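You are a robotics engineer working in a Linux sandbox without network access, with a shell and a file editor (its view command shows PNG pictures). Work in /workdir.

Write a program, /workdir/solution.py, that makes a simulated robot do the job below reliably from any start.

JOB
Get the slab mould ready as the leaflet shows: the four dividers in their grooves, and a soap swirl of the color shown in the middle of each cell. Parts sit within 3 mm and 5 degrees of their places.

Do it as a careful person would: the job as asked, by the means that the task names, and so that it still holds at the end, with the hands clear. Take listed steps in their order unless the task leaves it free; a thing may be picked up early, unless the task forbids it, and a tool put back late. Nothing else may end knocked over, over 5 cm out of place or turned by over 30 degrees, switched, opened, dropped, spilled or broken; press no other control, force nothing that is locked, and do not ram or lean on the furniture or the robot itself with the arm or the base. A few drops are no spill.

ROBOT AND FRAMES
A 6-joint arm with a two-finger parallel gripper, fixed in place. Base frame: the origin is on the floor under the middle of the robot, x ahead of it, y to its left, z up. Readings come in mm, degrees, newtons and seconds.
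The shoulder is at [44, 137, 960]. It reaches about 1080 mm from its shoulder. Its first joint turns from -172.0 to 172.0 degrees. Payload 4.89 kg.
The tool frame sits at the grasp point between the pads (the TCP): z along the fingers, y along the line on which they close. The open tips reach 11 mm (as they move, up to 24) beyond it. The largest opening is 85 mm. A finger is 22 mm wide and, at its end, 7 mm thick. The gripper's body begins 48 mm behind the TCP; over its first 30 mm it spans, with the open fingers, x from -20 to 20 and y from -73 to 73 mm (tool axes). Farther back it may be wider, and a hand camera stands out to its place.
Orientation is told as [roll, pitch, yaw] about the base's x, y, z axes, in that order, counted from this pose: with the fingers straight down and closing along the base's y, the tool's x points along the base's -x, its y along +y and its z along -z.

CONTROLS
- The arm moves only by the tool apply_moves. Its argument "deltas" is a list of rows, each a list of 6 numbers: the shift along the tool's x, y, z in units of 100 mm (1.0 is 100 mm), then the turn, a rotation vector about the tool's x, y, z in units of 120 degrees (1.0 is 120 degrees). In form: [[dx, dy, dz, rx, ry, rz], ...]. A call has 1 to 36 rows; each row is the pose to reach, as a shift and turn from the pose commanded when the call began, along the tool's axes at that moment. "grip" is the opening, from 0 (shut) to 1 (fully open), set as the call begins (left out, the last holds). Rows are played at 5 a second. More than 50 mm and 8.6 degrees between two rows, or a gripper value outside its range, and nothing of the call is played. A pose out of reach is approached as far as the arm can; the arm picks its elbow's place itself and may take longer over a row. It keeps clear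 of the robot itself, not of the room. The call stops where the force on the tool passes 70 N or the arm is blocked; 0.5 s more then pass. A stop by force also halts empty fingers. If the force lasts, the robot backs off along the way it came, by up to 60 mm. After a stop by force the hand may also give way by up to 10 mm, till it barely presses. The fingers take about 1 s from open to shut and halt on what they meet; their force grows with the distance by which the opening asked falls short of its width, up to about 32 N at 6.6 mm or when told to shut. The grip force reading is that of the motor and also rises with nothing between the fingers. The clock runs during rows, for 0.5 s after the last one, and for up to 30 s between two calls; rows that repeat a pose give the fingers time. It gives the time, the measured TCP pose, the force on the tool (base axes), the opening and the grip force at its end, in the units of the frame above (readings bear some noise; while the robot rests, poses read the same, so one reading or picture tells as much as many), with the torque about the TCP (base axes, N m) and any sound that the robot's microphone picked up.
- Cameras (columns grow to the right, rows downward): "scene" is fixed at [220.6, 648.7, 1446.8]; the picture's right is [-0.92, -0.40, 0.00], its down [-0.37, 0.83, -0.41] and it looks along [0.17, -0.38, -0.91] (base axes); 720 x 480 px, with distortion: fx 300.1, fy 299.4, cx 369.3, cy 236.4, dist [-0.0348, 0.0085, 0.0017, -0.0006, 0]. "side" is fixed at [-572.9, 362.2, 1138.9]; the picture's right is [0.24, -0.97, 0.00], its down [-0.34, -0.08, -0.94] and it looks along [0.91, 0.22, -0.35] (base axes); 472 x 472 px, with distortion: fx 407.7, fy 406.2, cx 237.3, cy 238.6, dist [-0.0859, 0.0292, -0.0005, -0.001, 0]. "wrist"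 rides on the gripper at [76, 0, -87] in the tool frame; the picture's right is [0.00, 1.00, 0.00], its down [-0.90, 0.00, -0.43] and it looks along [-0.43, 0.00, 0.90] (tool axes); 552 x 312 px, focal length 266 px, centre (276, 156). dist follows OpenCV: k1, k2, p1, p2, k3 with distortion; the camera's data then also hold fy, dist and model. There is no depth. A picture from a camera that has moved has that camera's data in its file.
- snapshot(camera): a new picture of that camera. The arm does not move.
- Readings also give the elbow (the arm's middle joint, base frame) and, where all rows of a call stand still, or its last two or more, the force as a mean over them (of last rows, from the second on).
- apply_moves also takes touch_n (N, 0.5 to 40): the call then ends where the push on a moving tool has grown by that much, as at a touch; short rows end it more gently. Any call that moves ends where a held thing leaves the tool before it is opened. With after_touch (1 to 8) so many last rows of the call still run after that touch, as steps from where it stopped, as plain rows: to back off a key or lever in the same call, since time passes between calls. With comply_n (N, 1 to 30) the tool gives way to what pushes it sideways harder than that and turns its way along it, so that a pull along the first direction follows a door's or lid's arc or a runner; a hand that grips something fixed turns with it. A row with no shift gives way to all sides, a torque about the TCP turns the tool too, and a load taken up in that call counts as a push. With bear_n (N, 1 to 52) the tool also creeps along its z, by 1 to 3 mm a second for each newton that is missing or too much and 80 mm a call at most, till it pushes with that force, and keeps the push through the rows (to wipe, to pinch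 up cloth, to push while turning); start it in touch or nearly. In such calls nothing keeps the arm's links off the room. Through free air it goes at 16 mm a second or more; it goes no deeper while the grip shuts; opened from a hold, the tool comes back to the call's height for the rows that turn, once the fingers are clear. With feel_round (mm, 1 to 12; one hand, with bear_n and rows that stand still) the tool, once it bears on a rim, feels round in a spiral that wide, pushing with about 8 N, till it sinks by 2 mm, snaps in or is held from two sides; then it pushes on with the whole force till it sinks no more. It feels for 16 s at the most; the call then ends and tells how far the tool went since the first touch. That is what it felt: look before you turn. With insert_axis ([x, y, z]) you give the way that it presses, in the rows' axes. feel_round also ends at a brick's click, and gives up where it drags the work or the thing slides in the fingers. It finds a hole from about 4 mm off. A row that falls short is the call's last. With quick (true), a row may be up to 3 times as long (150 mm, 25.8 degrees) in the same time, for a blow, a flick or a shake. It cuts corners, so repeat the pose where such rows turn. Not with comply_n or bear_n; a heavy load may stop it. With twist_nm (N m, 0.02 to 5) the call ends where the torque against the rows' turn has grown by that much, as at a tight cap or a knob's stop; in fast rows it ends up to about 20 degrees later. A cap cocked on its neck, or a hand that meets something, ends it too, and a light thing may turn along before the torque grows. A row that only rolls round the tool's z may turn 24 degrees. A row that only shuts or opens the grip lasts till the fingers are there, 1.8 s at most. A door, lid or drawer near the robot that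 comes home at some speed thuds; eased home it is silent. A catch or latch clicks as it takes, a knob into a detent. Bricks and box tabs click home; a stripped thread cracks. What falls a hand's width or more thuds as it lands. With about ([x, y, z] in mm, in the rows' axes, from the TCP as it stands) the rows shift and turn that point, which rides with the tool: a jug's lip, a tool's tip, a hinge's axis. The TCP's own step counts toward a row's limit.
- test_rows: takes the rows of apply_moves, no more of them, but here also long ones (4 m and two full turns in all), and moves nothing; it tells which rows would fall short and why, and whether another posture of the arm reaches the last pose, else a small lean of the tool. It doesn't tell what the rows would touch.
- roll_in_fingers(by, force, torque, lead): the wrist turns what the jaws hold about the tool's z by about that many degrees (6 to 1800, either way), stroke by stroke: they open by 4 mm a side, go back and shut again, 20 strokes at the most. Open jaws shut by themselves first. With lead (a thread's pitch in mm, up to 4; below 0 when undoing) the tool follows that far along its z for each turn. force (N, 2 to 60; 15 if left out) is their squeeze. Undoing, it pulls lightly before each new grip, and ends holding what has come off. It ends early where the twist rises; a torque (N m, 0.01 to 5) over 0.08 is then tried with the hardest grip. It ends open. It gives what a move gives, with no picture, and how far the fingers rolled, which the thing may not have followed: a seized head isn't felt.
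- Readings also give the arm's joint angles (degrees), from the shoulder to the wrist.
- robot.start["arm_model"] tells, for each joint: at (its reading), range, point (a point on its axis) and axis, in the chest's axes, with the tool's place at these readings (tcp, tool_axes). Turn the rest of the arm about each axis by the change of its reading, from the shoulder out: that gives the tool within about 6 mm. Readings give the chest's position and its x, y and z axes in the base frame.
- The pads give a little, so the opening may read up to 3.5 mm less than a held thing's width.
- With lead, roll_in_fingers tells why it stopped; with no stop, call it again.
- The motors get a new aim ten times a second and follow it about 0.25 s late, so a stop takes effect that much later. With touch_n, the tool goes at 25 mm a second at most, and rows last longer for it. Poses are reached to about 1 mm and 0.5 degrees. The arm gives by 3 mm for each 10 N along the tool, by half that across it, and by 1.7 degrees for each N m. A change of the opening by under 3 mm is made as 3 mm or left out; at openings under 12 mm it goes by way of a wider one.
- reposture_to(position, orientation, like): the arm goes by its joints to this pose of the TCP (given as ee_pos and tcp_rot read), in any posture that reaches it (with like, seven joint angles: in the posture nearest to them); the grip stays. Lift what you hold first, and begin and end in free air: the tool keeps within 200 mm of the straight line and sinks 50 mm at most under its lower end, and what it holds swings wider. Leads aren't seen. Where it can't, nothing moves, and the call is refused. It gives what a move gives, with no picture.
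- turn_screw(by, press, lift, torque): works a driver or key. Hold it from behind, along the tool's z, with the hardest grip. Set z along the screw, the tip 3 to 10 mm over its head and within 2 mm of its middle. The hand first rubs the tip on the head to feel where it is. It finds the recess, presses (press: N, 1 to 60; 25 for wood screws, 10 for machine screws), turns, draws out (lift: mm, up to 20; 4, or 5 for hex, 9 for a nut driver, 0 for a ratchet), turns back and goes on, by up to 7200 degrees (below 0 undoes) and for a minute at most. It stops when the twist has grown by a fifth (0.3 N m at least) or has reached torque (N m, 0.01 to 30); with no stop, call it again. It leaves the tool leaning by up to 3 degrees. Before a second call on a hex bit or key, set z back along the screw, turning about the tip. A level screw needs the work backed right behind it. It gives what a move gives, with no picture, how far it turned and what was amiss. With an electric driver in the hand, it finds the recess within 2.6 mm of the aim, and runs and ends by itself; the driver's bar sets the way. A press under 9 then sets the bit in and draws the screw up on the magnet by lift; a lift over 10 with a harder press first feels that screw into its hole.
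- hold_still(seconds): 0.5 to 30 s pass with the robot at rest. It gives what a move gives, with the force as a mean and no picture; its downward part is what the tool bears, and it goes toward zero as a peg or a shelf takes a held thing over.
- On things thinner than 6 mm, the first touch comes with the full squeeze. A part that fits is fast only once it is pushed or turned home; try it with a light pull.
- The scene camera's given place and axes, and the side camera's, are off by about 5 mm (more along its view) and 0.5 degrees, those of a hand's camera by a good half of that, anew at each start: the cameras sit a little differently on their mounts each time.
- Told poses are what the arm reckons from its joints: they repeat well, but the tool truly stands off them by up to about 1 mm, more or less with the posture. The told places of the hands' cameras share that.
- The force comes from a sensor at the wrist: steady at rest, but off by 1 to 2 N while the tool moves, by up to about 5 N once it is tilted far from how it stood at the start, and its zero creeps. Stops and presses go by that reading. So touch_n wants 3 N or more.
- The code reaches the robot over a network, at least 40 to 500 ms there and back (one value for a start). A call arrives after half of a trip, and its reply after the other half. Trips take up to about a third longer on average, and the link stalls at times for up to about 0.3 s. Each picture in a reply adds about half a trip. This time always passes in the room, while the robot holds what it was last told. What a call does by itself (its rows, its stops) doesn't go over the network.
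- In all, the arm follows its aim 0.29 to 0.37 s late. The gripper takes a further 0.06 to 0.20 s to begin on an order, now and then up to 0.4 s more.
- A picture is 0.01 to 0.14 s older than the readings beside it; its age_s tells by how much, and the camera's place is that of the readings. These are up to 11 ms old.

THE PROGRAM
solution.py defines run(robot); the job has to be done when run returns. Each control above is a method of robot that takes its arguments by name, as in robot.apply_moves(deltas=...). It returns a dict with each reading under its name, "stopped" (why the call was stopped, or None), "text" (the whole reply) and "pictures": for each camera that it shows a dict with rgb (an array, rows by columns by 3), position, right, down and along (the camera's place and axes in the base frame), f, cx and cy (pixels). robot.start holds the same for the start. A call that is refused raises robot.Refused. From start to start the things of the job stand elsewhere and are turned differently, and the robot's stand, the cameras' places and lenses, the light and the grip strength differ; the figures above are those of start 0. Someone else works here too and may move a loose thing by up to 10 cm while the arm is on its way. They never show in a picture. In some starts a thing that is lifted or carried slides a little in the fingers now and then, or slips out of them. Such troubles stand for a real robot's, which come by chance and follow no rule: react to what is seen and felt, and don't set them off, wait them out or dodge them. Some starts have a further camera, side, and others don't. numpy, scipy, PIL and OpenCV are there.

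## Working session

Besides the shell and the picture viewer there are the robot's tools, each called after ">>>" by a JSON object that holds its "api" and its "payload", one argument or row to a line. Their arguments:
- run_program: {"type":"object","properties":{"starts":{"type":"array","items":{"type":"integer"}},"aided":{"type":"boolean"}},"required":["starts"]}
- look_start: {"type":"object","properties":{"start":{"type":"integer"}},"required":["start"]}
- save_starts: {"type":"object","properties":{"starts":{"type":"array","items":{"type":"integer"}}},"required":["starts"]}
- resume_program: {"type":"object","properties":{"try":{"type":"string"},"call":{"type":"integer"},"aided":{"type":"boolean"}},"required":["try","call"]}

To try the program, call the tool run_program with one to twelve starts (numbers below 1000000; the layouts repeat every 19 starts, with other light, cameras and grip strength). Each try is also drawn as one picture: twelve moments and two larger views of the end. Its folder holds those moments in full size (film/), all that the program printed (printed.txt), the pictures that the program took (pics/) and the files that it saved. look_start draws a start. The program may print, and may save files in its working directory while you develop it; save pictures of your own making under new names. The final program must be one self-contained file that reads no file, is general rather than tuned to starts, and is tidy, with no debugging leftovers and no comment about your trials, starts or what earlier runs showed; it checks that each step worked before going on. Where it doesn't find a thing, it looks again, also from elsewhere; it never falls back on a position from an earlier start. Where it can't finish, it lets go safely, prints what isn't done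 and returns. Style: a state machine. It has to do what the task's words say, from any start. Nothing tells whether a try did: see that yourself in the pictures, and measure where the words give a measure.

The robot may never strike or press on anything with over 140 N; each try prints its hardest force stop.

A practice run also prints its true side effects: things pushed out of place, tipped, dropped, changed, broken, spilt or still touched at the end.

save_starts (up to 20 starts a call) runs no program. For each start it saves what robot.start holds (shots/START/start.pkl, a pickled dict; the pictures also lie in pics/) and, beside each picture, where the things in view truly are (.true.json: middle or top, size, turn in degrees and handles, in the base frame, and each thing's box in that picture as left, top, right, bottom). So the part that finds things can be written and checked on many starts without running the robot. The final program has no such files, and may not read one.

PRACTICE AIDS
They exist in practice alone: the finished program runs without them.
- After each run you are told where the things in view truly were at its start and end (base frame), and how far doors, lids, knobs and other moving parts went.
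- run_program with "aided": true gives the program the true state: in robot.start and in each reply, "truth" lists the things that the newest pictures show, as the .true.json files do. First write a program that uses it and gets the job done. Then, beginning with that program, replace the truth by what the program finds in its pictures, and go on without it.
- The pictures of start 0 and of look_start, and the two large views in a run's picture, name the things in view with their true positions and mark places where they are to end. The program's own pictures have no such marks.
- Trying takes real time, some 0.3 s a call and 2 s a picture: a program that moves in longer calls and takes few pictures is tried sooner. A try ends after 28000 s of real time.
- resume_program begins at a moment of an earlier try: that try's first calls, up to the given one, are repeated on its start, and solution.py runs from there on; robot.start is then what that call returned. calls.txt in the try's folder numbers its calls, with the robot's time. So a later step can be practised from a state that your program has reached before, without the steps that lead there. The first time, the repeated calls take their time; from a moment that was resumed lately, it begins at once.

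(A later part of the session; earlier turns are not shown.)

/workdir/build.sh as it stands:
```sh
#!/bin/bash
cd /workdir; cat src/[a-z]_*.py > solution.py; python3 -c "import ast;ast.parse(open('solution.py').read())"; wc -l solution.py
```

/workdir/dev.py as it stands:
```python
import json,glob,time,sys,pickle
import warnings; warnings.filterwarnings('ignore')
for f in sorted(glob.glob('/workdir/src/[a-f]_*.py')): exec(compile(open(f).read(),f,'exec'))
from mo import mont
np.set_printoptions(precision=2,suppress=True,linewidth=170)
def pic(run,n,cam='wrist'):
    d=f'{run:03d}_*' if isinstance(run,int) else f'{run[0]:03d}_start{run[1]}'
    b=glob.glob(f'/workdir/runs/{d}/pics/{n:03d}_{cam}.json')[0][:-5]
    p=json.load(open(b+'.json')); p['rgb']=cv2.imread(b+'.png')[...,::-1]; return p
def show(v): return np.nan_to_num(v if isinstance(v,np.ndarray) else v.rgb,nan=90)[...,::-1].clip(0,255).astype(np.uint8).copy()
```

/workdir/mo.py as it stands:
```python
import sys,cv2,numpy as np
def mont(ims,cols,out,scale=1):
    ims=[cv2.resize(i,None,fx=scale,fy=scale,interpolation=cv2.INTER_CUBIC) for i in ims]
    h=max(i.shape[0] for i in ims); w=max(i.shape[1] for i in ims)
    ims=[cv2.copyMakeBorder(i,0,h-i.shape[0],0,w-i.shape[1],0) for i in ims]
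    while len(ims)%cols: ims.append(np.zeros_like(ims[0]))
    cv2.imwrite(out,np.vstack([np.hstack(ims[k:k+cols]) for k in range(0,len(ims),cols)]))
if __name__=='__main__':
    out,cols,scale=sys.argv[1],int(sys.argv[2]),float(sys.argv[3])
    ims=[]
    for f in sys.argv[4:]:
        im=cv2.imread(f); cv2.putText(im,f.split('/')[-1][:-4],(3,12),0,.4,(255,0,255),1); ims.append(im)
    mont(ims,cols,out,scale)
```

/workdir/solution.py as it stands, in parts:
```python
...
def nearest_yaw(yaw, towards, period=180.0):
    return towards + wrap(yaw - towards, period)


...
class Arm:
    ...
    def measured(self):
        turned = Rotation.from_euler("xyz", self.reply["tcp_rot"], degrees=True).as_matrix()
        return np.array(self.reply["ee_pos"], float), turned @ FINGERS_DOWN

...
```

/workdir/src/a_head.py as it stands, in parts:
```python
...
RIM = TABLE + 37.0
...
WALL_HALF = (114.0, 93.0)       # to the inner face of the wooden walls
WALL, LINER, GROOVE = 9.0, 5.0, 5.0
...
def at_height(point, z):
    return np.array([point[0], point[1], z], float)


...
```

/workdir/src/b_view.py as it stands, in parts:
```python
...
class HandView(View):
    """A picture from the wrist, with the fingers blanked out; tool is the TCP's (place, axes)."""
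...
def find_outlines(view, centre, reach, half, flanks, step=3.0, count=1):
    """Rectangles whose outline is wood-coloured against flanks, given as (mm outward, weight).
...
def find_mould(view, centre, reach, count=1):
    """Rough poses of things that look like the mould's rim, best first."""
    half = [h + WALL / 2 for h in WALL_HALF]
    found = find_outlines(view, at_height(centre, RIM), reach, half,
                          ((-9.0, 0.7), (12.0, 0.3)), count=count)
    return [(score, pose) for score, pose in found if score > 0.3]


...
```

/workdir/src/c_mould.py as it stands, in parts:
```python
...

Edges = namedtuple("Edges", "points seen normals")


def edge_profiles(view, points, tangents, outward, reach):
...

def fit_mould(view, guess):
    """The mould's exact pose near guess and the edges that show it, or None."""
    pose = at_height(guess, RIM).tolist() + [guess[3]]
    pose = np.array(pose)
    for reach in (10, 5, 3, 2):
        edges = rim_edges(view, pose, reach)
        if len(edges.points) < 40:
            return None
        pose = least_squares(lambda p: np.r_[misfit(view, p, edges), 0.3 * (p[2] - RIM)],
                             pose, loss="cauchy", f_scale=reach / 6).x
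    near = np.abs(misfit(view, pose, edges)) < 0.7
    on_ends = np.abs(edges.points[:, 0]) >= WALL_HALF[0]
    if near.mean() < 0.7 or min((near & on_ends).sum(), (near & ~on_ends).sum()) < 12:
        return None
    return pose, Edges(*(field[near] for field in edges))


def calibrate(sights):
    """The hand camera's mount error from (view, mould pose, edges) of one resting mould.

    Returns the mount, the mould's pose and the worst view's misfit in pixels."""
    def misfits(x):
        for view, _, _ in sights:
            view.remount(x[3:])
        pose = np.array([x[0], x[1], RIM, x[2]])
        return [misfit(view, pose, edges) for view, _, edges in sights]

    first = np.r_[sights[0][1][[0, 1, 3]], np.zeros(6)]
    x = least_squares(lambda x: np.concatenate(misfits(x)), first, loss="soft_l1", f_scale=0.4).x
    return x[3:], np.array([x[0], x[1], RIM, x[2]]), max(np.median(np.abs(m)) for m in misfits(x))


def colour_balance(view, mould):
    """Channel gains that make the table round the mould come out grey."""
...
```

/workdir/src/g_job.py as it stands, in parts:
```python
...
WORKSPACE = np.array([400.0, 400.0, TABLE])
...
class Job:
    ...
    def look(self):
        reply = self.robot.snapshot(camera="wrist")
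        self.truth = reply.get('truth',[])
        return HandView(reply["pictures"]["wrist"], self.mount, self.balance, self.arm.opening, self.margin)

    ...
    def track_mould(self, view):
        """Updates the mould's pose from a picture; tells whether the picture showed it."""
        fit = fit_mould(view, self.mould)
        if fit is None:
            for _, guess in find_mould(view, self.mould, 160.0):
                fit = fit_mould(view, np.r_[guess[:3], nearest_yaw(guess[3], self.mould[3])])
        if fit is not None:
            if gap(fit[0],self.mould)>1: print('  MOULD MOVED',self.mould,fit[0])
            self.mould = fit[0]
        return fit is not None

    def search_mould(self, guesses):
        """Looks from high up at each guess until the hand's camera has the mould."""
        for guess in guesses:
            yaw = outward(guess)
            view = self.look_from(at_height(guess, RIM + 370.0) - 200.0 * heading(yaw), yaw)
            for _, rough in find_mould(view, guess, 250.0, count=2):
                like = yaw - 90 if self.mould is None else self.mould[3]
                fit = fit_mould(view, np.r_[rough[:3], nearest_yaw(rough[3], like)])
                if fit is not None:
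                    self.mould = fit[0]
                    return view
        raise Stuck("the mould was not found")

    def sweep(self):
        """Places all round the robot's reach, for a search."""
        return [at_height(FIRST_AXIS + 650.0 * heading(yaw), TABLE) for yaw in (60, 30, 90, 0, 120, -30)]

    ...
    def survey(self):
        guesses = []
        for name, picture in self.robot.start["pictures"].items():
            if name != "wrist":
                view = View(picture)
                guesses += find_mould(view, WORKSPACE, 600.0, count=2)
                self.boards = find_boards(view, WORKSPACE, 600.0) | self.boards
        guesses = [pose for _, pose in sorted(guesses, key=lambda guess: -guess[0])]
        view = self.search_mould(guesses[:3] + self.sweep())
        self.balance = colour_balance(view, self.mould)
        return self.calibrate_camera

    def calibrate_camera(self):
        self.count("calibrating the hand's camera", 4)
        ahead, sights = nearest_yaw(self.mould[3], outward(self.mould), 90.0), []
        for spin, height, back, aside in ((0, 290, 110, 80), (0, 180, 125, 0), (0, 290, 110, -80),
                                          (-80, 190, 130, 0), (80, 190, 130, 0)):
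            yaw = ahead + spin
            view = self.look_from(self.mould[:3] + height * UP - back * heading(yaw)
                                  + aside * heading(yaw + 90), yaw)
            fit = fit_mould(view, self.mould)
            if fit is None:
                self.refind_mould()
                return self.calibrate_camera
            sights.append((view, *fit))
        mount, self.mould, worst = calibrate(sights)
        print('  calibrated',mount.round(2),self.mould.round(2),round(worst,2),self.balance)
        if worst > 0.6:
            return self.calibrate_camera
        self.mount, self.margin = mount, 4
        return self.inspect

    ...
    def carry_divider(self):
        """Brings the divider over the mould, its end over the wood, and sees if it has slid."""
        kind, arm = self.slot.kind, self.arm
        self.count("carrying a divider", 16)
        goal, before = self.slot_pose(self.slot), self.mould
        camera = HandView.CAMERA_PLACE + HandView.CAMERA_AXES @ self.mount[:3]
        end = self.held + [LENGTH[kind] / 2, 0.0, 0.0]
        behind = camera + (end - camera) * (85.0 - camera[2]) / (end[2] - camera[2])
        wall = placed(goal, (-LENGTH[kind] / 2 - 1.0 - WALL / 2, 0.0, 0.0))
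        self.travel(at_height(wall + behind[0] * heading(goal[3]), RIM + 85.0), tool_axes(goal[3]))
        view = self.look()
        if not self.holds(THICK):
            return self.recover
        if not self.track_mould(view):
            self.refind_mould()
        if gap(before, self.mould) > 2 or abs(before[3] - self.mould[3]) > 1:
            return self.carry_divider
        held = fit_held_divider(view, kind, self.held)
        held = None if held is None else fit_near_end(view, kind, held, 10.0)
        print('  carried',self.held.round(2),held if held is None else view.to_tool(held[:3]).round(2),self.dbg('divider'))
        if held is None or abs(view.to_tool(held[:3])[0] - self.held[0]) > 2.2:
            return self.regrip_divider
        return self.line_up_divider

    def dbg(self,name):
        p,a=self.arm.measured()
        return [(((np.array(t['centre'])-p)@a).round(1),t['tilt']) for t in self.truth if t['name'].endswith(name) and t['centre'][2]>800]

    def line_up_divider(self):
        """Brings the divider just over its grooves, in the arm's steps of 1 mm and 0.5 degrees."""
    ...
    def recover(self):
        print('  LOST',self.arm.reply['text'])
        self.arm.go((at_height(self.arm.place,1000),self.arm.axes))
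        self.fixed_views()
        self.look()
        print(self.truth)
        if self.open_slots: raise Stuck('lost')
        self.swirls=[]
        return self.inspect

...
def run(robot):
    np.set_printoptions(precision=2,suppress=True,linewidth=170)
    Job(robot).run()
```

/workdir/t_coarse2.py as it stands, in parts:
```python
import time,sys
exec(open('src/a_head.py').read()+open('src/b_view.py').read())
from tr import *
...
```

>>> {"api": "run_program", "payload": {
  "starts": [12,15],
  "aided": true
}}

```text
start 12: the program ran to its end; ended at 142 s after 100 calls; force stops 0; side effects: sm long1 is still touched; picture: runs/010_start12/film.png
truly, at the start (base frame, mm): slab mould middle [300.0, 596.0, 758.0], turned 3.0 degrees; long divider middle [-31.0, 585.0, 766.0], turned 77.0 degrees; short divider middle [-128.0, 609.0, 766.0], turned 77.0 degrees; long divider middle [18.0, 574.0, 766.0], turned 77.0 degrees; short divider middle [-79.0, 597.0, 766.0], turned 77.0 degrees; red soap swirl middle [471.0, 444.0, 755.0], turned 173.0 degrees; yellow soap swirl middle [526.0, 504.0, 757.0], turned -51.0 degrees; green soap swirl middle [538.0, 586.0, 757.0], turned -4.0 degrees; yellow soap swirl middle [598.0, 494.0, 757.0], turned 43.0 degrees; green soap swirl middle [610.0, 575.0, 757.0], turned 90.0 degrees; red soap swirl middle [585.0, 421.0, 757.0], turned 137.0 degrees; green soap swirl middle [671.0, 566.0, 757.0], turned -176.0 degrees; red soap swirl middle [652.0, 412.0, 757.0], turned -129.0 degrees; yellow soap swirl middle [666.0, 490.0, 757.0], turned -82.0 degrees; swirl board middle [596.0, 498.0, 743.0], turned -8.0 degrees
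truly, at the end (base frame, mm): slab mould middle [300.0, 596.0, 758.0], turned 3.0 degrees; long divider middle [-31.0, 585.0, 766.0], turned 77.0 degrees; short divider middle [-128.0, 609.0, 766.0], turned 77.0 degrees; long divider middle [298.0, 626.0, 836.0], turned 2.0 degrees; short divider middle [-79.0, 597.0, 766.0], turned 77.0 degrees; red soap swirl middle [471.0, 444.0, 755.0], turned 173.0 degrees; yellow soap swirl middle [526.0, 504.0, 757.0], turned -51.0 degrees; green soap swirl middle [538.0, 586.0, 757.0], turned -4.0 degrees; yellow soap swirl middle [598.0, 494.0, 757.0], turned 43.0 degrees; green soap swirl middle [610.0, 575.0, 757.0], turned 90.0 degrees; red soap swirl middle [585.0, 421.0, 757.0], turned 137.0 degrees; green soap swirl middle [671.0, 566.0, 757.0], turned -176.0 degrees; red soap swirl middle [652.0, 412.0, 757.0], turned -129.0 degrees; yellow soap swirl middle [666.0, 490.0, 757.0], turned -82.0 degrees; slab mould leaflet middle [270.0, 945.0, 873.0], turned -18.0 degrees; divider board middle [-55.0, 591.0, 749.0], turned -13.0 degrees
   2.67] 0.13 [1.01 0.97 1.02]
STATE inspect 21.9
STATE fetch_divider 25.8
  divider [ 23.9 582.5 786.   76.3] [ 18.67 573.08 786.    76.62]
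  divider [ 18.7 573.1 786.   76.6] [ 18.72 573.34 786.    76.63]
  astride [ 18.72 573.34 786.    76.63] [ 18.82 573.01 786.    76.59]
STATE carry_divider 46.6
  carried [-33.86  -0.     5.36] [-33.66  -0.2    5.36] [(array([-34.4,   0.1,  25.9]), 0)]
STATE line_up_divider 50.1
STATE carry_divider 54.5
  carried [-33.86  -0.     5.36] [-33.66  -0.23   5.36] [(array([-33.7,  -0.1,  25.9]), 0)]
STATE line_up_divider 56.6
STATE carry_divider 61.0
  carried [-33.86  -0.     5.36] [-33.56  -0.23   5.36] [(array([-33.8,   0.5,  26.2]), 0)]
STATE line_up_divider 63.1
STATE carry_divider 67.5
  carried [-33.86  -0.     5.36] [-33.66  -0.23   5.36] [(array([-33.6,   0.3,  25.5]), 0)]
STATE line_up_divider 69.6
STATE carry_divider 74.0
  carried [-33.86  -0.     5.36] [-33.56  -0.24   5.36] [(array([-33.7,   0.4,  25.8]), 0)]
STATE line_up_divider 76.1
STATE carry_divider 80.5
  carried [-33.86  -0.     5.36] [-33.66  -0.24   5.36] [(array([-33.8,   0.1,  25.7]), 0)]
STATE line_up_divider 82.6
STATE carry_divider 87.0
  carried [-33.86  -0.     5.36] [-33.66  -0.23   5.36] [(array([-34.2,   0.2,  26.2]), 0)]
STATE line_up_divider 89.1
STATE carry_divider 93.5
  carried [-33.86  -0.     5.36] [-33.66  -0.23   5.36] [(array([-33.7,   0.4,  25.7]), 0)]
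STATE line_up_divider 95.7
STATE carry_divider 100.1
  carried [-33.86  -0.     5.36] [-33.66  -0.23   5.36] [(array([-34.4,   0.6,  25.5]), 0)]
STATE line_up_divider 102.1
STATE carry_divider 106.5
  carried [-33.86  -0.     5.36] [-33.66  -0.22   5.36] [(array([-33.9,   0.2,  26.1]), 0)]
STATE line_up_divider 108.7
STATE carry_divider 113.1
  carried [-33.86  -0.     5.36] [-33.66  -0.24   5.36] [(array([-33.7,  -0.1,  25.4]), 0)]
STATE line_up_divider 115.1
STATE carry_divider 119.5
  carried [-33.86  -0.     5.36] [-33.66  -0.23   5.36] [(array([-33.9,   0.2,  26. ]), 0)]
STATE line_up_divider 121.6
STATE carry_divider 126.0
  carried [-33.86  -0.     5.36] [-33.66  -0.23   5.36] [(array([-34.2,   0.7,  25.4]), 0)]
STATE line_up_divider 128.0
STATE carry_divider 132.4
  carried [-33.86  -0.     5.36] [-33.66  -0.24   5.36] [(array([-33.8,  -0.2,  26.2]), 0)]
STATE line_up_divider 134.5
STATE carry_divider 138.9
  carried [-33.86  -0.     5.36] [-33.66  -0.23   5.36] [(array([-33.8,   0.1,  25.7]), 0)]
STATE line_up_divider 141.0
Not finished: seating a divider failed 14 times.

start 15: the program ran to its end; ended at 84 s after 52 calls; force stops 0; side effects: none; picture: runs/010_start15/film.png
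truly, at the start (base frame, mm): slab mould middle [515.0, 275.0, 758.0], turned -34.0 degrees; long divider middle [304.0, 448.0, 766.0], turned 46.0 degrees; short divider middle [232.0, 517.0, 766.0], turned 46.0 degrees; long divider middle [340.0, 414.0, 766.0], turned 46.0 degrees; short divider middle [268.0, 483.0, 766.0], turned 46.0 degrees; red soap swirl middle [585.0, -5.0, 757.0], turned -143.0 degrees; yellow soap swirl middle [637.0, 37.0, 757.0], turned -96.0 degrees; green soap swirl middle [704.0, 85.0, 757.0], turned -49.0 degrees; yellow soap swirl middle [680.0, -21.0, 757.0], turned -2.0 degrees; green soap swirl middle [747.0, 27.0, 757.0], turned 45.0 degrees; red soap swirl middle [619.0, -64.0, 757.0], turned 92.0 degrees; green soap swirl middle [783.0, -23.0, 757.0], turned 139.0 degrees; red soap swirl middle [684.0, -129.0, 757.0], turned 122.0 degrees; yellow soap swirl middle [725.0, -73.0, 757.0], turned -127.0 degrees; swirl board middle [682.0, -18.0, 743.0], turned -53.0 degrees
truly, at the end (base frame, mm): slab mould middle [515.0, 275.0, 758.0], turned -34.0 degrees; long divider middle [304.0, 448.0, 766.0], turned 46.0 degrees; short divider middle [232.0, 517.0, 766.0], turned 46.0 degrees; long divider middle [340.0, 414.0, 766.0], turned 46.0 degrees; short divider middle [268.0, 483.0, 766.0], turned 46.0 degrees; red soap swirl middle [585.0, -5.0, 757.0], turned -143.0 degrees; yellow soap swirl middle [637.0, 37.0, 757.0], turned -96.0 degrees; green soap swirl middle [704.0, 85.0, 757.0], turned -49.0 degrees; yellow soap swirl middle [680.0, -21.0, 757.0], turned -2.0 degrees; green soap swirl middle [747.0, 27.0, 757.0], turned 45.0 degrees; red soap swirl middle [619.0, -64.0, 757.0], turned 92.0 degrees; green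 soap swirl middle [783.0, -23.0, 757.0], turned 139.0 degrees; red soap swirl middle [684.0, -129.0, 757.0], turned 122.0 degrees; yellow soap swirl middle [725.0, -73.0, 757.0], turned -127.0 degrees; divider board middle [286.0, 465.0, 749.0], turned -44.0 degrees
STATE survey 0.0
STATE calibrate_camera 4.8
STATE calibrate_camera 24.4
STATE calibrate_camera 44.1
STATE calibrate_camera 63.7
STATE calibrate_camera 83.4
Not finished: calibrating the hand's camera failed 4 times.
```

```bash
cd /workdir && ls runs/010_start15/pics | head -30; cat runs/010_start15/printed.txt; python3 mo.py v/a.png 3 1 runs/010_start12/pics/0{36,39}_wrist.png $(ls runs/010_start15/pics/*wrist.png | sed -n 2,8p)
```

```text
000_scene.json
000_scene.png
000_side.json
000_side.png
000_wrist.json
000_wrist.png
002_wrist.json
002_wrist.png
005_wrist.json
005_wrist.png
007_wrist.json
007_wrist.png
009_wrist.json
009_wrist.png
012_wrist.json
012_wrist.png
015_wrist.json
015_wrist.png
017_wrist.json
017_wrist.png
020_wrist.json
020_wrist.png
022_wrist.json
022_wrist.png
024_wrist.json
024_wrist.png
027_wrist.json
027_wrist.png
030_wrist.json
030_wrist.png
STATE survey 0.0
STATE calibrate_camera 4.8
STATE calibrate_camera 24.4
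STATE calibrate_camera 44.1
STATE calibrate_camera 63.7
STATE calibrate_camera 83.4
Not finished: calibrating the hand's camera failed 4 times.[ WARN:0@0.006] global loadsave.cpp:275 findDecoder imread_('runs/010_start12/pics/036_wrist.png'): can't open/read file: check file path/integrity
[ WARN:0@0.006] global loadsave.cpp:275 findDecoder imread_('runs/010_start12/pics/039_wrist.png'): can't open/read file: check file path/integrity
Traceback (most recent call last):
  File "/workdir/mo.py", line 13, in <module>
    mont(ims,cols,out,scale)
    ~~~~^^^^^^^^^^^^^^^^^^^^
  File "/workdir/mo.py", line 3, in mont
    ims=[cv2.resize(i,None,fx=scale,fy=scale,interpolation=cv2.INTER_CUBIC) for i in ims]
         ~~~~~~~~~~^^^^^^^^^^^^^^^^^^^^^^^^^^^^^^^^^^^^^^^^^^^^^^^^^^^^^^^^
cv2.error: OpenCV(4.12.0) /io/opencv/modules/imgproc/src/resize.cpp:4208: error: (-215:Assertion failed) !ssize.empty() in function 'resize'
```

View /workdir/v/a.png

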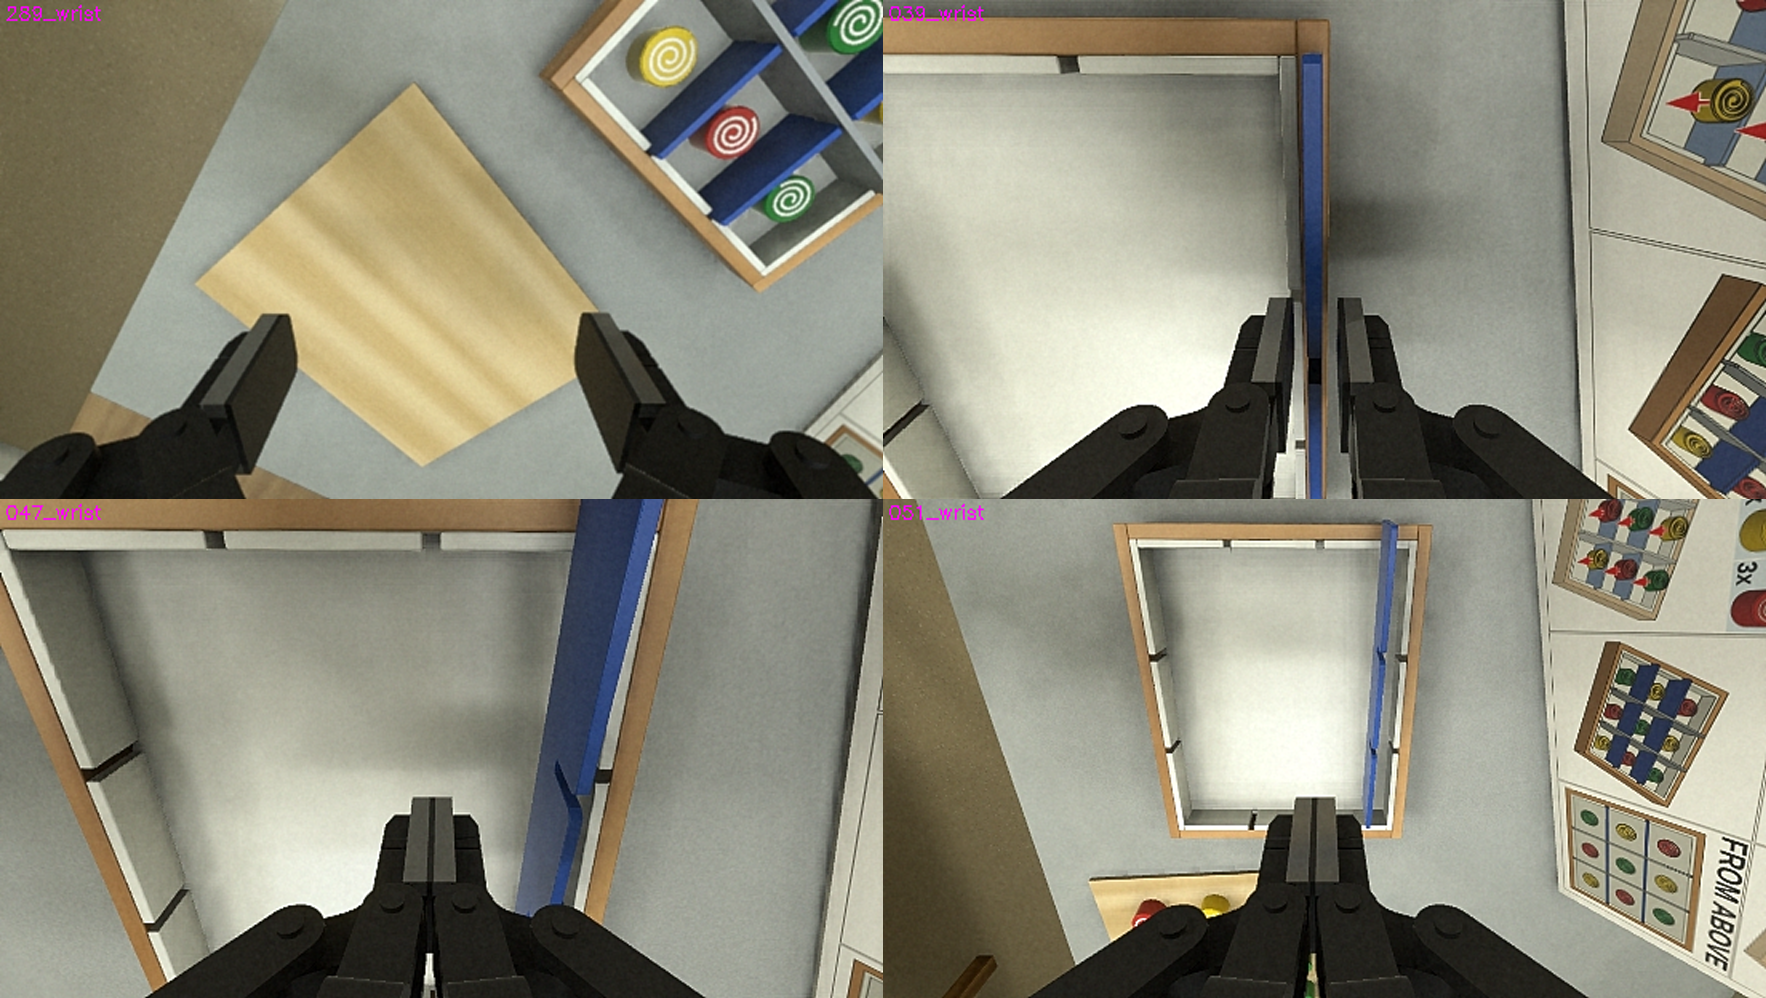

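```bash
cd /workdir && ls runs/010_start12/pics/*wrist.png | sed -n 12,16p;  python3 mo.py v/a.png 3 1 $(ls runs/010_start12/pics/*wrist.png | sed -n 13,15p) $(ls runs/010_start15/pics/*wrist.png | sed -n 2,7p)
```

```text
runs/010_start12/pics/028_wrist.png
runs/010_start12/pics/035_wrist.png
runs/010_start12/pics/038_wrist.png
runs/010_start12/pics/041_wrist.png
runs/010_start12/pics/044_wrist.png
```

View /workdir/v/a.png

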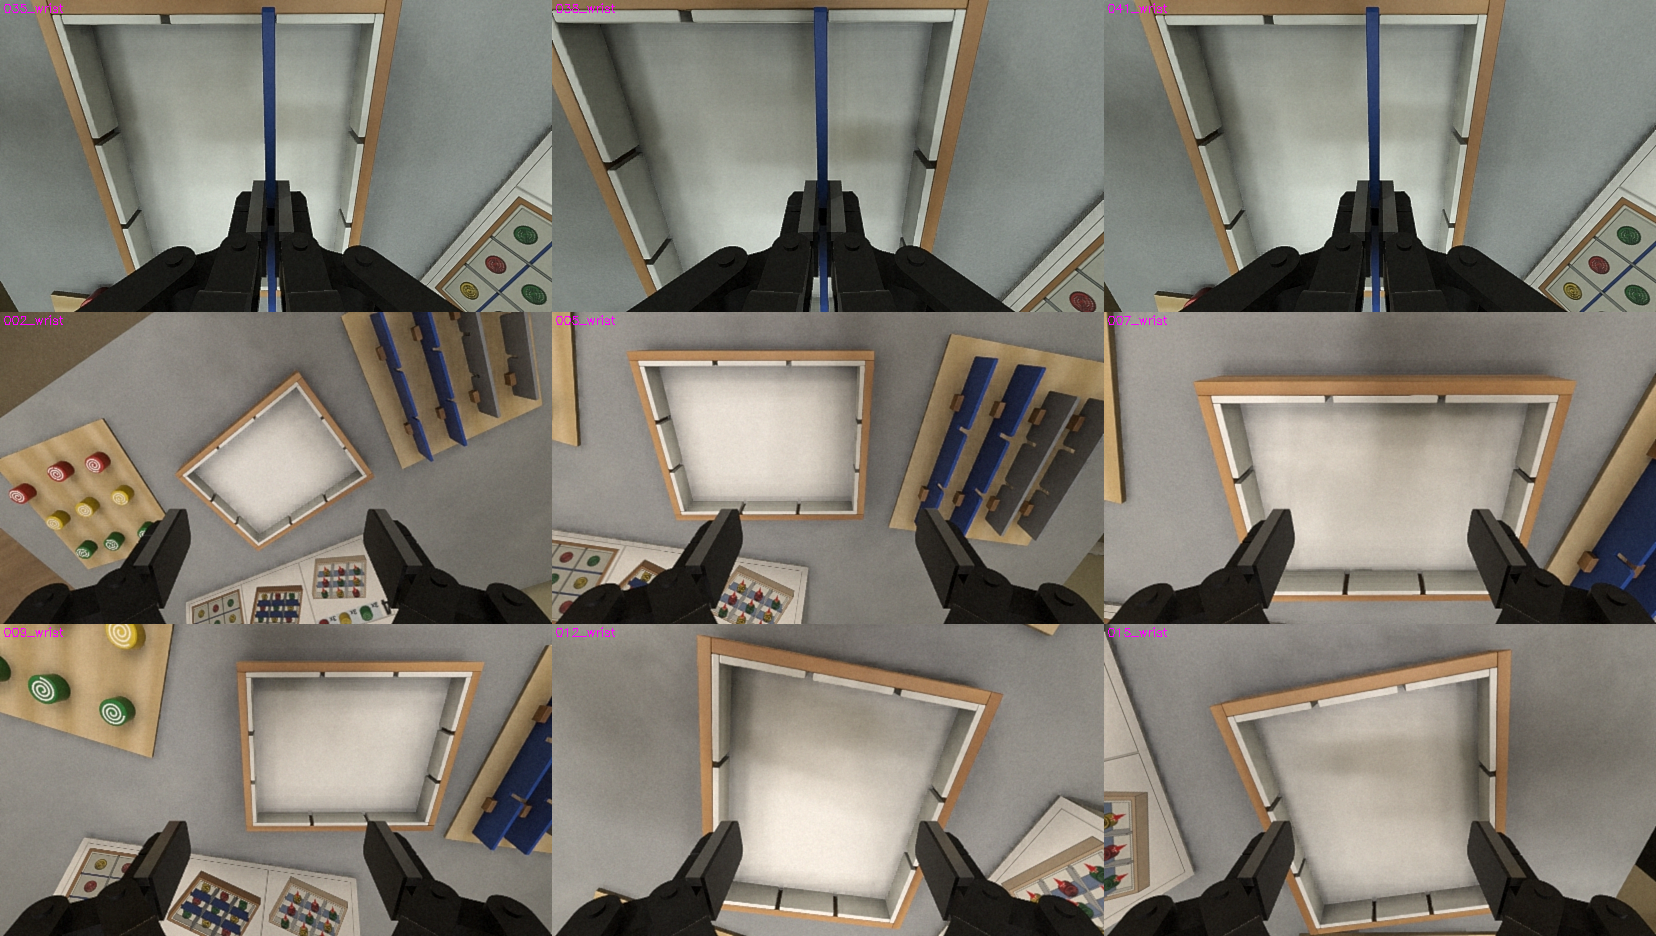

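```bash
cd /workdir && cat runs/010_start12/printed.txt | head -4; cat > t1.py <<'E'
from dev import *
m=np.array([515,275,RIM,-34.])
for n in (2,5,7,9,12,15):
    v=HandView(pic((10,15),n),np.zeros(6),np.ones(3,np.float32),85,16)
    f=fit_mould(v,m)
    print(n,f and (f[0],len(f[1].points)), [ (round(s,2),p) for s,p in find_mould(v,m,160.)])
    if n==2: m=f[0]
    if f is None:
        for s,g in find_mould(v,m,160.):
            f=fit_mould(v,g); print('  ->',f and (f[0],len(f[1].points)))
E
python3 t1.py; grep -h calibrated runs/008*/printed.txt runs/005*/printed.txt
```

```text
STATE survey 0.0
STATE calibrate_camera 4.7
  calibrated [ 1.57  0.88  3.9  -0.28  0.16  0.23] [300.69 596.2  777.     2.67] 0.13 [1.01 0.97 1.02]
STATE inspect 21.9
2 (array([520.1 , 275.81, 767.41, -34.27]), 255) [(0.56, array([515., 275., 777., 147.]))]
5 (array([517.94, 278.32, 767.3 , -34.31]), 253) []
7 (array([517.83, 278.95, 767.53, -34.17]), 190) []
9 (array([518.21, 278.68, 767.06, -34.27]), 251) []
12 (array([520.1 , 273.13, 767.57, -34.27]), 205) []
15 None []
  calibrated [-1.6   0.18 -4.77 -0.42  0.35 -0.2 ] [269.22 628.55 777.   -80.55] 0.16 [0.95 0.98 1.08]
  calibrated [ 1.58 -0.09  0.35 -0.33  0.18  0.16] [361.51 645.4  777.   -81.93] 0.12 [0.95 0.99 1.08]
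  calibrated [-2.24  0.61 -5.8  -0.07  0.31  0.16] [ 614.25  337.74  777.   -129.18] 0.15 [0.99 0.97 1.05]
  calibrated [ 2.44  0.4  -7.49  0.11 -0.23  0.21] [261.13 584.38 777.    -4.61] 0.19 [1.   0.97 1.03]
  calibrated [ 2.68  1.28 -2.76  0.   -0.5  -0.07] [ 654.45  323.16  777.   -150.19] 0.19 [0.97 0.97 1.07]
  calibrated [ 2.36 -0.72  2.59  0.12  0.23 -0.12] [340.2  633.47 777.     0.69] 0.15 [0.98 0.97 1.05]
  calibrated [-3.41  0.27 -0.98  0.21 -0.    0.1 ] [264.81 641.43 777.    13.05] 0.17 [0.9578861 0.9749428 1.0821649]
  calibrated [ 2.19  1.62 -8.41  0.38  0.06  0.17] [360.56 685.96 777.    16.78] 0.21 [0.94290125 0.9832718  1.0873351 ]
  calibrated [ 1.33 -0.97  1.72 -0.3   0.02 -0.14] [3.6641e+02 6.9375e+02 7.7700e+02 4.4000e-01] 0.25 [0.92489755 0.9766242  1.1200184 ]
```

```bash
cd /workdir && cat > t1.py <<'E'
from dev import *
m=np.array([515,275,RIM,-34.])
half = [h + WALL / 2 for h in WALL_HALF]
for n in (2,5,7,9,12,15):
  out=[]
  for mz in (0,-5,-10,-15,-20):
    v=HandView(pic((10,15),n),np.array([0,0,mz,0,0,0.]),np.ones(3,np.float32),85,16)
    out.append(find_outlines(v, at_height(m, RIM), 160., half,((-9.0, 0.7), (12.0, 0.3)))[0][0])
  print(n,np.round(out,2))
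  out=[]
  for mz in (0,5,10,15,20):
    v=HandView(pic((10,15),n),np.array([0,0,mz,0,0,0.]),np.ones(3,np.float32),85,16)
    out.append(find_outlines(v, at_height(m, RIM), 160., half,((-9.0, 0.7), (12.0, 0.3)))[0][0])
  print(n,np.round(out,2))
E
python3 t1.py
```

```text
2 [0.56 0.81 0.87 0.81 0.67]
2 [0.56 0.32 0.31 0.3  0.3 ]
5 [0.3  0.56 0.74 0.69 0.55]
5 [0.3  0.3  0.28 0.27 0.3 ]
7 [0.24 0.29 0.55 0.42 0.24]
7 [0.24 0.22 0.22 0.21 0.23]
9 [0.29 0.45 0.72 0.72 0.58]
9 [0.29 0.31 0.29 0.28 0.31]
12 [0.23 0.35 0.6  0.48 0.25]
12 [0.23 0.23 0.23 0.24 0.24]
15 [0.23 0.23 0.57 0.44 0.24]
15 [0.23 0.23 0.25 0.25 0.25]
```

```bash
cd /workdir && python3 - <<'E'
import re
p='src/g_job.py'; s=open(p).read()
# mark development lines, so that the release build drops them
out=[]
for l in s.split('\n'):
    t=l.strip()
    if t.startswith("print('") or t.startswith("print(self.truth") or t.startswith('self.truth =') or t.startswith('np.set_printoptions') or (t.startswith(('if ','else:')) and "print('" in t):
        l=l.replace("print(","log(")+'  #DBG'
    out.append(l)
s='\n'.join(out)
s=s.replace('''    def dbg(self,name):
        p,a=self.arm.measured()
        return [(((np.array(t['centre'])-p)@a).round(1),t['tilt']) for t in self.truth if t['name'].endswith(name) and t['centre'][2]>800]

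''','')
s=s.replace("self.dbg(","dbg(self,")
s=s.replace('''            for _, rough in find_mould(view, guess, 250.0, count=2):
                like = yaw - 90 if self.mould is None else self.mould[3]
                fit = fit_mould(view, np.r_[rough[:3], nearest_yaw(rough[3], like)])
                if fit is not None:
                    self.mould = fit[0]
                    return view
''','''            like = yaw - 90 if self.mould is None else self.mould[3]
            for height in (RIM, RIM - 9.0, RIM + 9.0):
                for _, rough in find_mould(view, at_height(guess, height), 250.0, count=2):
                    fit = fit_mould(view, np.r_[rough[:3], nearest_yaw(rough[3], like)])
                    if fit is not None:
                        self.mould = fit[0]
                        return (view, *fit)
''')
s=s.replace("guesses += find_mould(view, WORKSPACE, 600.0, count=2)","guesses += find_mould(view, at_height(WORKSPACE, RIM), 600.0, count=2)")
s=s.replace('''        view = self.search_mould(guesses[:3] + self.sweep())
        self.balance = colour_balance(view, self.mould)
''','''        sight = self.search_mould(guesses[:3] + self.sweep())
        self.mount, self.mould, _ = calibrate([sight])
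        self.balance = colour_balance(sight[0], self.mould)
''')
s=s.replace('''            sights.append((view, *fit))
        mount, self.mould, worst = calibrate(sights)
        log('  calibrated',mount.round(2),self.mould.round(2),round(worst,2),self.balance)  #DBG
        if worst > 0.6:
            return self.calibrate_camera
        self.mount, self.margin = mount, 4
''','''            sights.append((view, *fit))
        mount, self.mould, worst = calibrate(sights)
        log('  calibrated',mount.round(2),self.mould.round(2),round(worst,2),self.balance)  #DBG
        if worst > 0.6:
            return self.calibrate_camera
        self.mount, self.margin = mount, 4
''')
s=s.replace('''        fit = fit_mould(view, self.mould)
        if fit is None:
            for _, guess in find_mould(view, self.mould, 160.0):''','''        fit = fit_mould(view, self.mould) or fit_mould(view, self.mould, (3, 2))
        if fit is None:
            for _, guess in find_mould(view, self.mould, 160.0):''')
open(p,'w').write(s)

p='src/b_view.py'; s=open(p).read()
s=s.replace('''    """Rough poses of things that look like the mould's rim, best first."""
    half = [h + WALL / 2 for h in WALL_HALF]
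    found = find_outlines(view, at_height(centre, RIM), reach, half,
                          ((-9.0, 0.7), (12.0, 0.3)), count=count)
''','''    """Rough poses of things at the height of centre that look like the mould's rim, best first."""
    half = [h + WALL / 2 for h in WALL_HALF]
    found = find_outlines(view, centre[:3], reach, half, ((-9.0, 0.7), (12.0, 0.3)), count=count)
''')
open(p,'w').write(s)

p='src/c_mould.py'; s=open(p).read()
s=s.replace('''def fit_mould(view, guess):
    """The mould's exact pose near guess and the edges that show it, or None."""
    pose = at_height(guess, RIM).tolist() + [guess[3]]
    pose = np.array(pose)
    for reach in (10, 5, 3, 2):
''','''def fit_mould(view, pose, reaches=(10, 5, 3, 2)):
    """The mould's exact pose near the given one and the edges that show it, or None."""
    for reach in reaches:
''')
s=s.replace('''    x = least_squares(lambda x: np.concatenate(misfits(x)), first, loss="soft_l1", f_scale=0.4).x
''','''    x = least_squares(lambda x: np.concatenate(misfits(x) + [x[3:] / MOUNT_SPREAD]), first,
                      loss="soft_l1", f_scale=0.4).x
''')
s=s.replace('''Edges = namedtuple("Edges", "points seen normals")
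''','''Edges = namedtuple("Edges", "points seen normals")
MOUNT_SPREAD = np.array([10.0, 10.0, 30.0, 1.0, 1.0, 1.0])
''')
open(p,'w').write(s)
open('src/z_dbg.py','w').write('''

def log(*a):
    with open('log.txt','a') as f: print(*a,file=f)
    if any(k in str(a[0]) for k in ('LOST','MOVED','stopped','failed')): print(*a)
def dbg(self,name):
    p,a=self.arm.measured()
    return [(((np.array(t['centre'])-p)@a).round(1),t['tilt']) for t in self.truth if t['name'].endswith(name) and t['centre'][2]>800]
''')
open('build.sh','w').write('''#!/bin/bash
cd /workdir
if [ "$1" = release ]; then cat src/[a-y]_*.py | grep -v '#DBG' > solution.py; else cat src/[a-z]_*.py > solution.py; fi
python3 -c "import ast;ast.parse(open('solution.py').read())"; wc -l solution.py
''')
E
./build.sh; grep -n "print(" src/*.py
cat > t1.py <<'E'
from dev import *
m=np.array([515,275,RIM,-34.])
v=HandView(pic((10,15),2),np.zeros(6),np.ones(3,np.float32),85,16)
f=fit_mould(v,m); mount,m,w=calibrate([(v,*f)]); print(mount,m,w)
S=[]
for n in (5,7,9,12,15):
    v=HandView(pic((10,15),n),mount,np.ones(3,np.float32),85,16)
    f=fit_mould(v,m); print(f[0]); S.append((v,*f))
print(calibrate(S))
mount=np.array([ 1.57,0.88,3.9,-0.28,0.16,0.23]); m=np.array([300.69,596.2,777.,2.67])
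for n in (35,38):
    v=HandView(pic((10,12),n),mount,np.ones(3,np.float32),3,4)
    for r in ((10,5,3,2),(3,2)):
        f=fit_mould(v,m,r); print(n,f and (f[0],len(f[1].points)))
E
python3 t1.py
```

```text
1229 solution.py
src/g_job.py:513:        print("The mould is ready: four dividers and nine swirls are in place.")
src/g_job.py:516:        print(f"Not finished: {reason}.")
src/z_dbg.py:4:    with open('log.txt','a') as f: print(*a,file=f)
src/z_dbg.py:5:    if any(k in str(a[0]) for k in ('LOST','MOVED','stopped','failed')): print(*a)
[ -0.     0.43 -10.76   0.05   0.13   0.06] [515.44 275.49 777.   -34.31] 0.04236502120564231
[514.81 275.13 776.81 -34.32]
[514.88 275.66 777.36 -34.22]
[515.  275.4 777.2 -34.3]
[516.26 275.4  777.34 -34.3 ]
[514.59 274.61 777.36 -34.3 ]
(array([ -1.29,  -0.5 , -10.59,  -0.06,   0.22,  -0.06]), array([515.46, 274.78, 777.  , -34.15]), np.float64(0.22409660473169932))
35 (array([300.41, 596.12, 776.89,   2.64]), 185)
35 (array([300.41, 596.12, 776.89,   2.64]), 185)
38 None
38 (array([300.52, 595.92, 776.76,   2.61]), 155)
```

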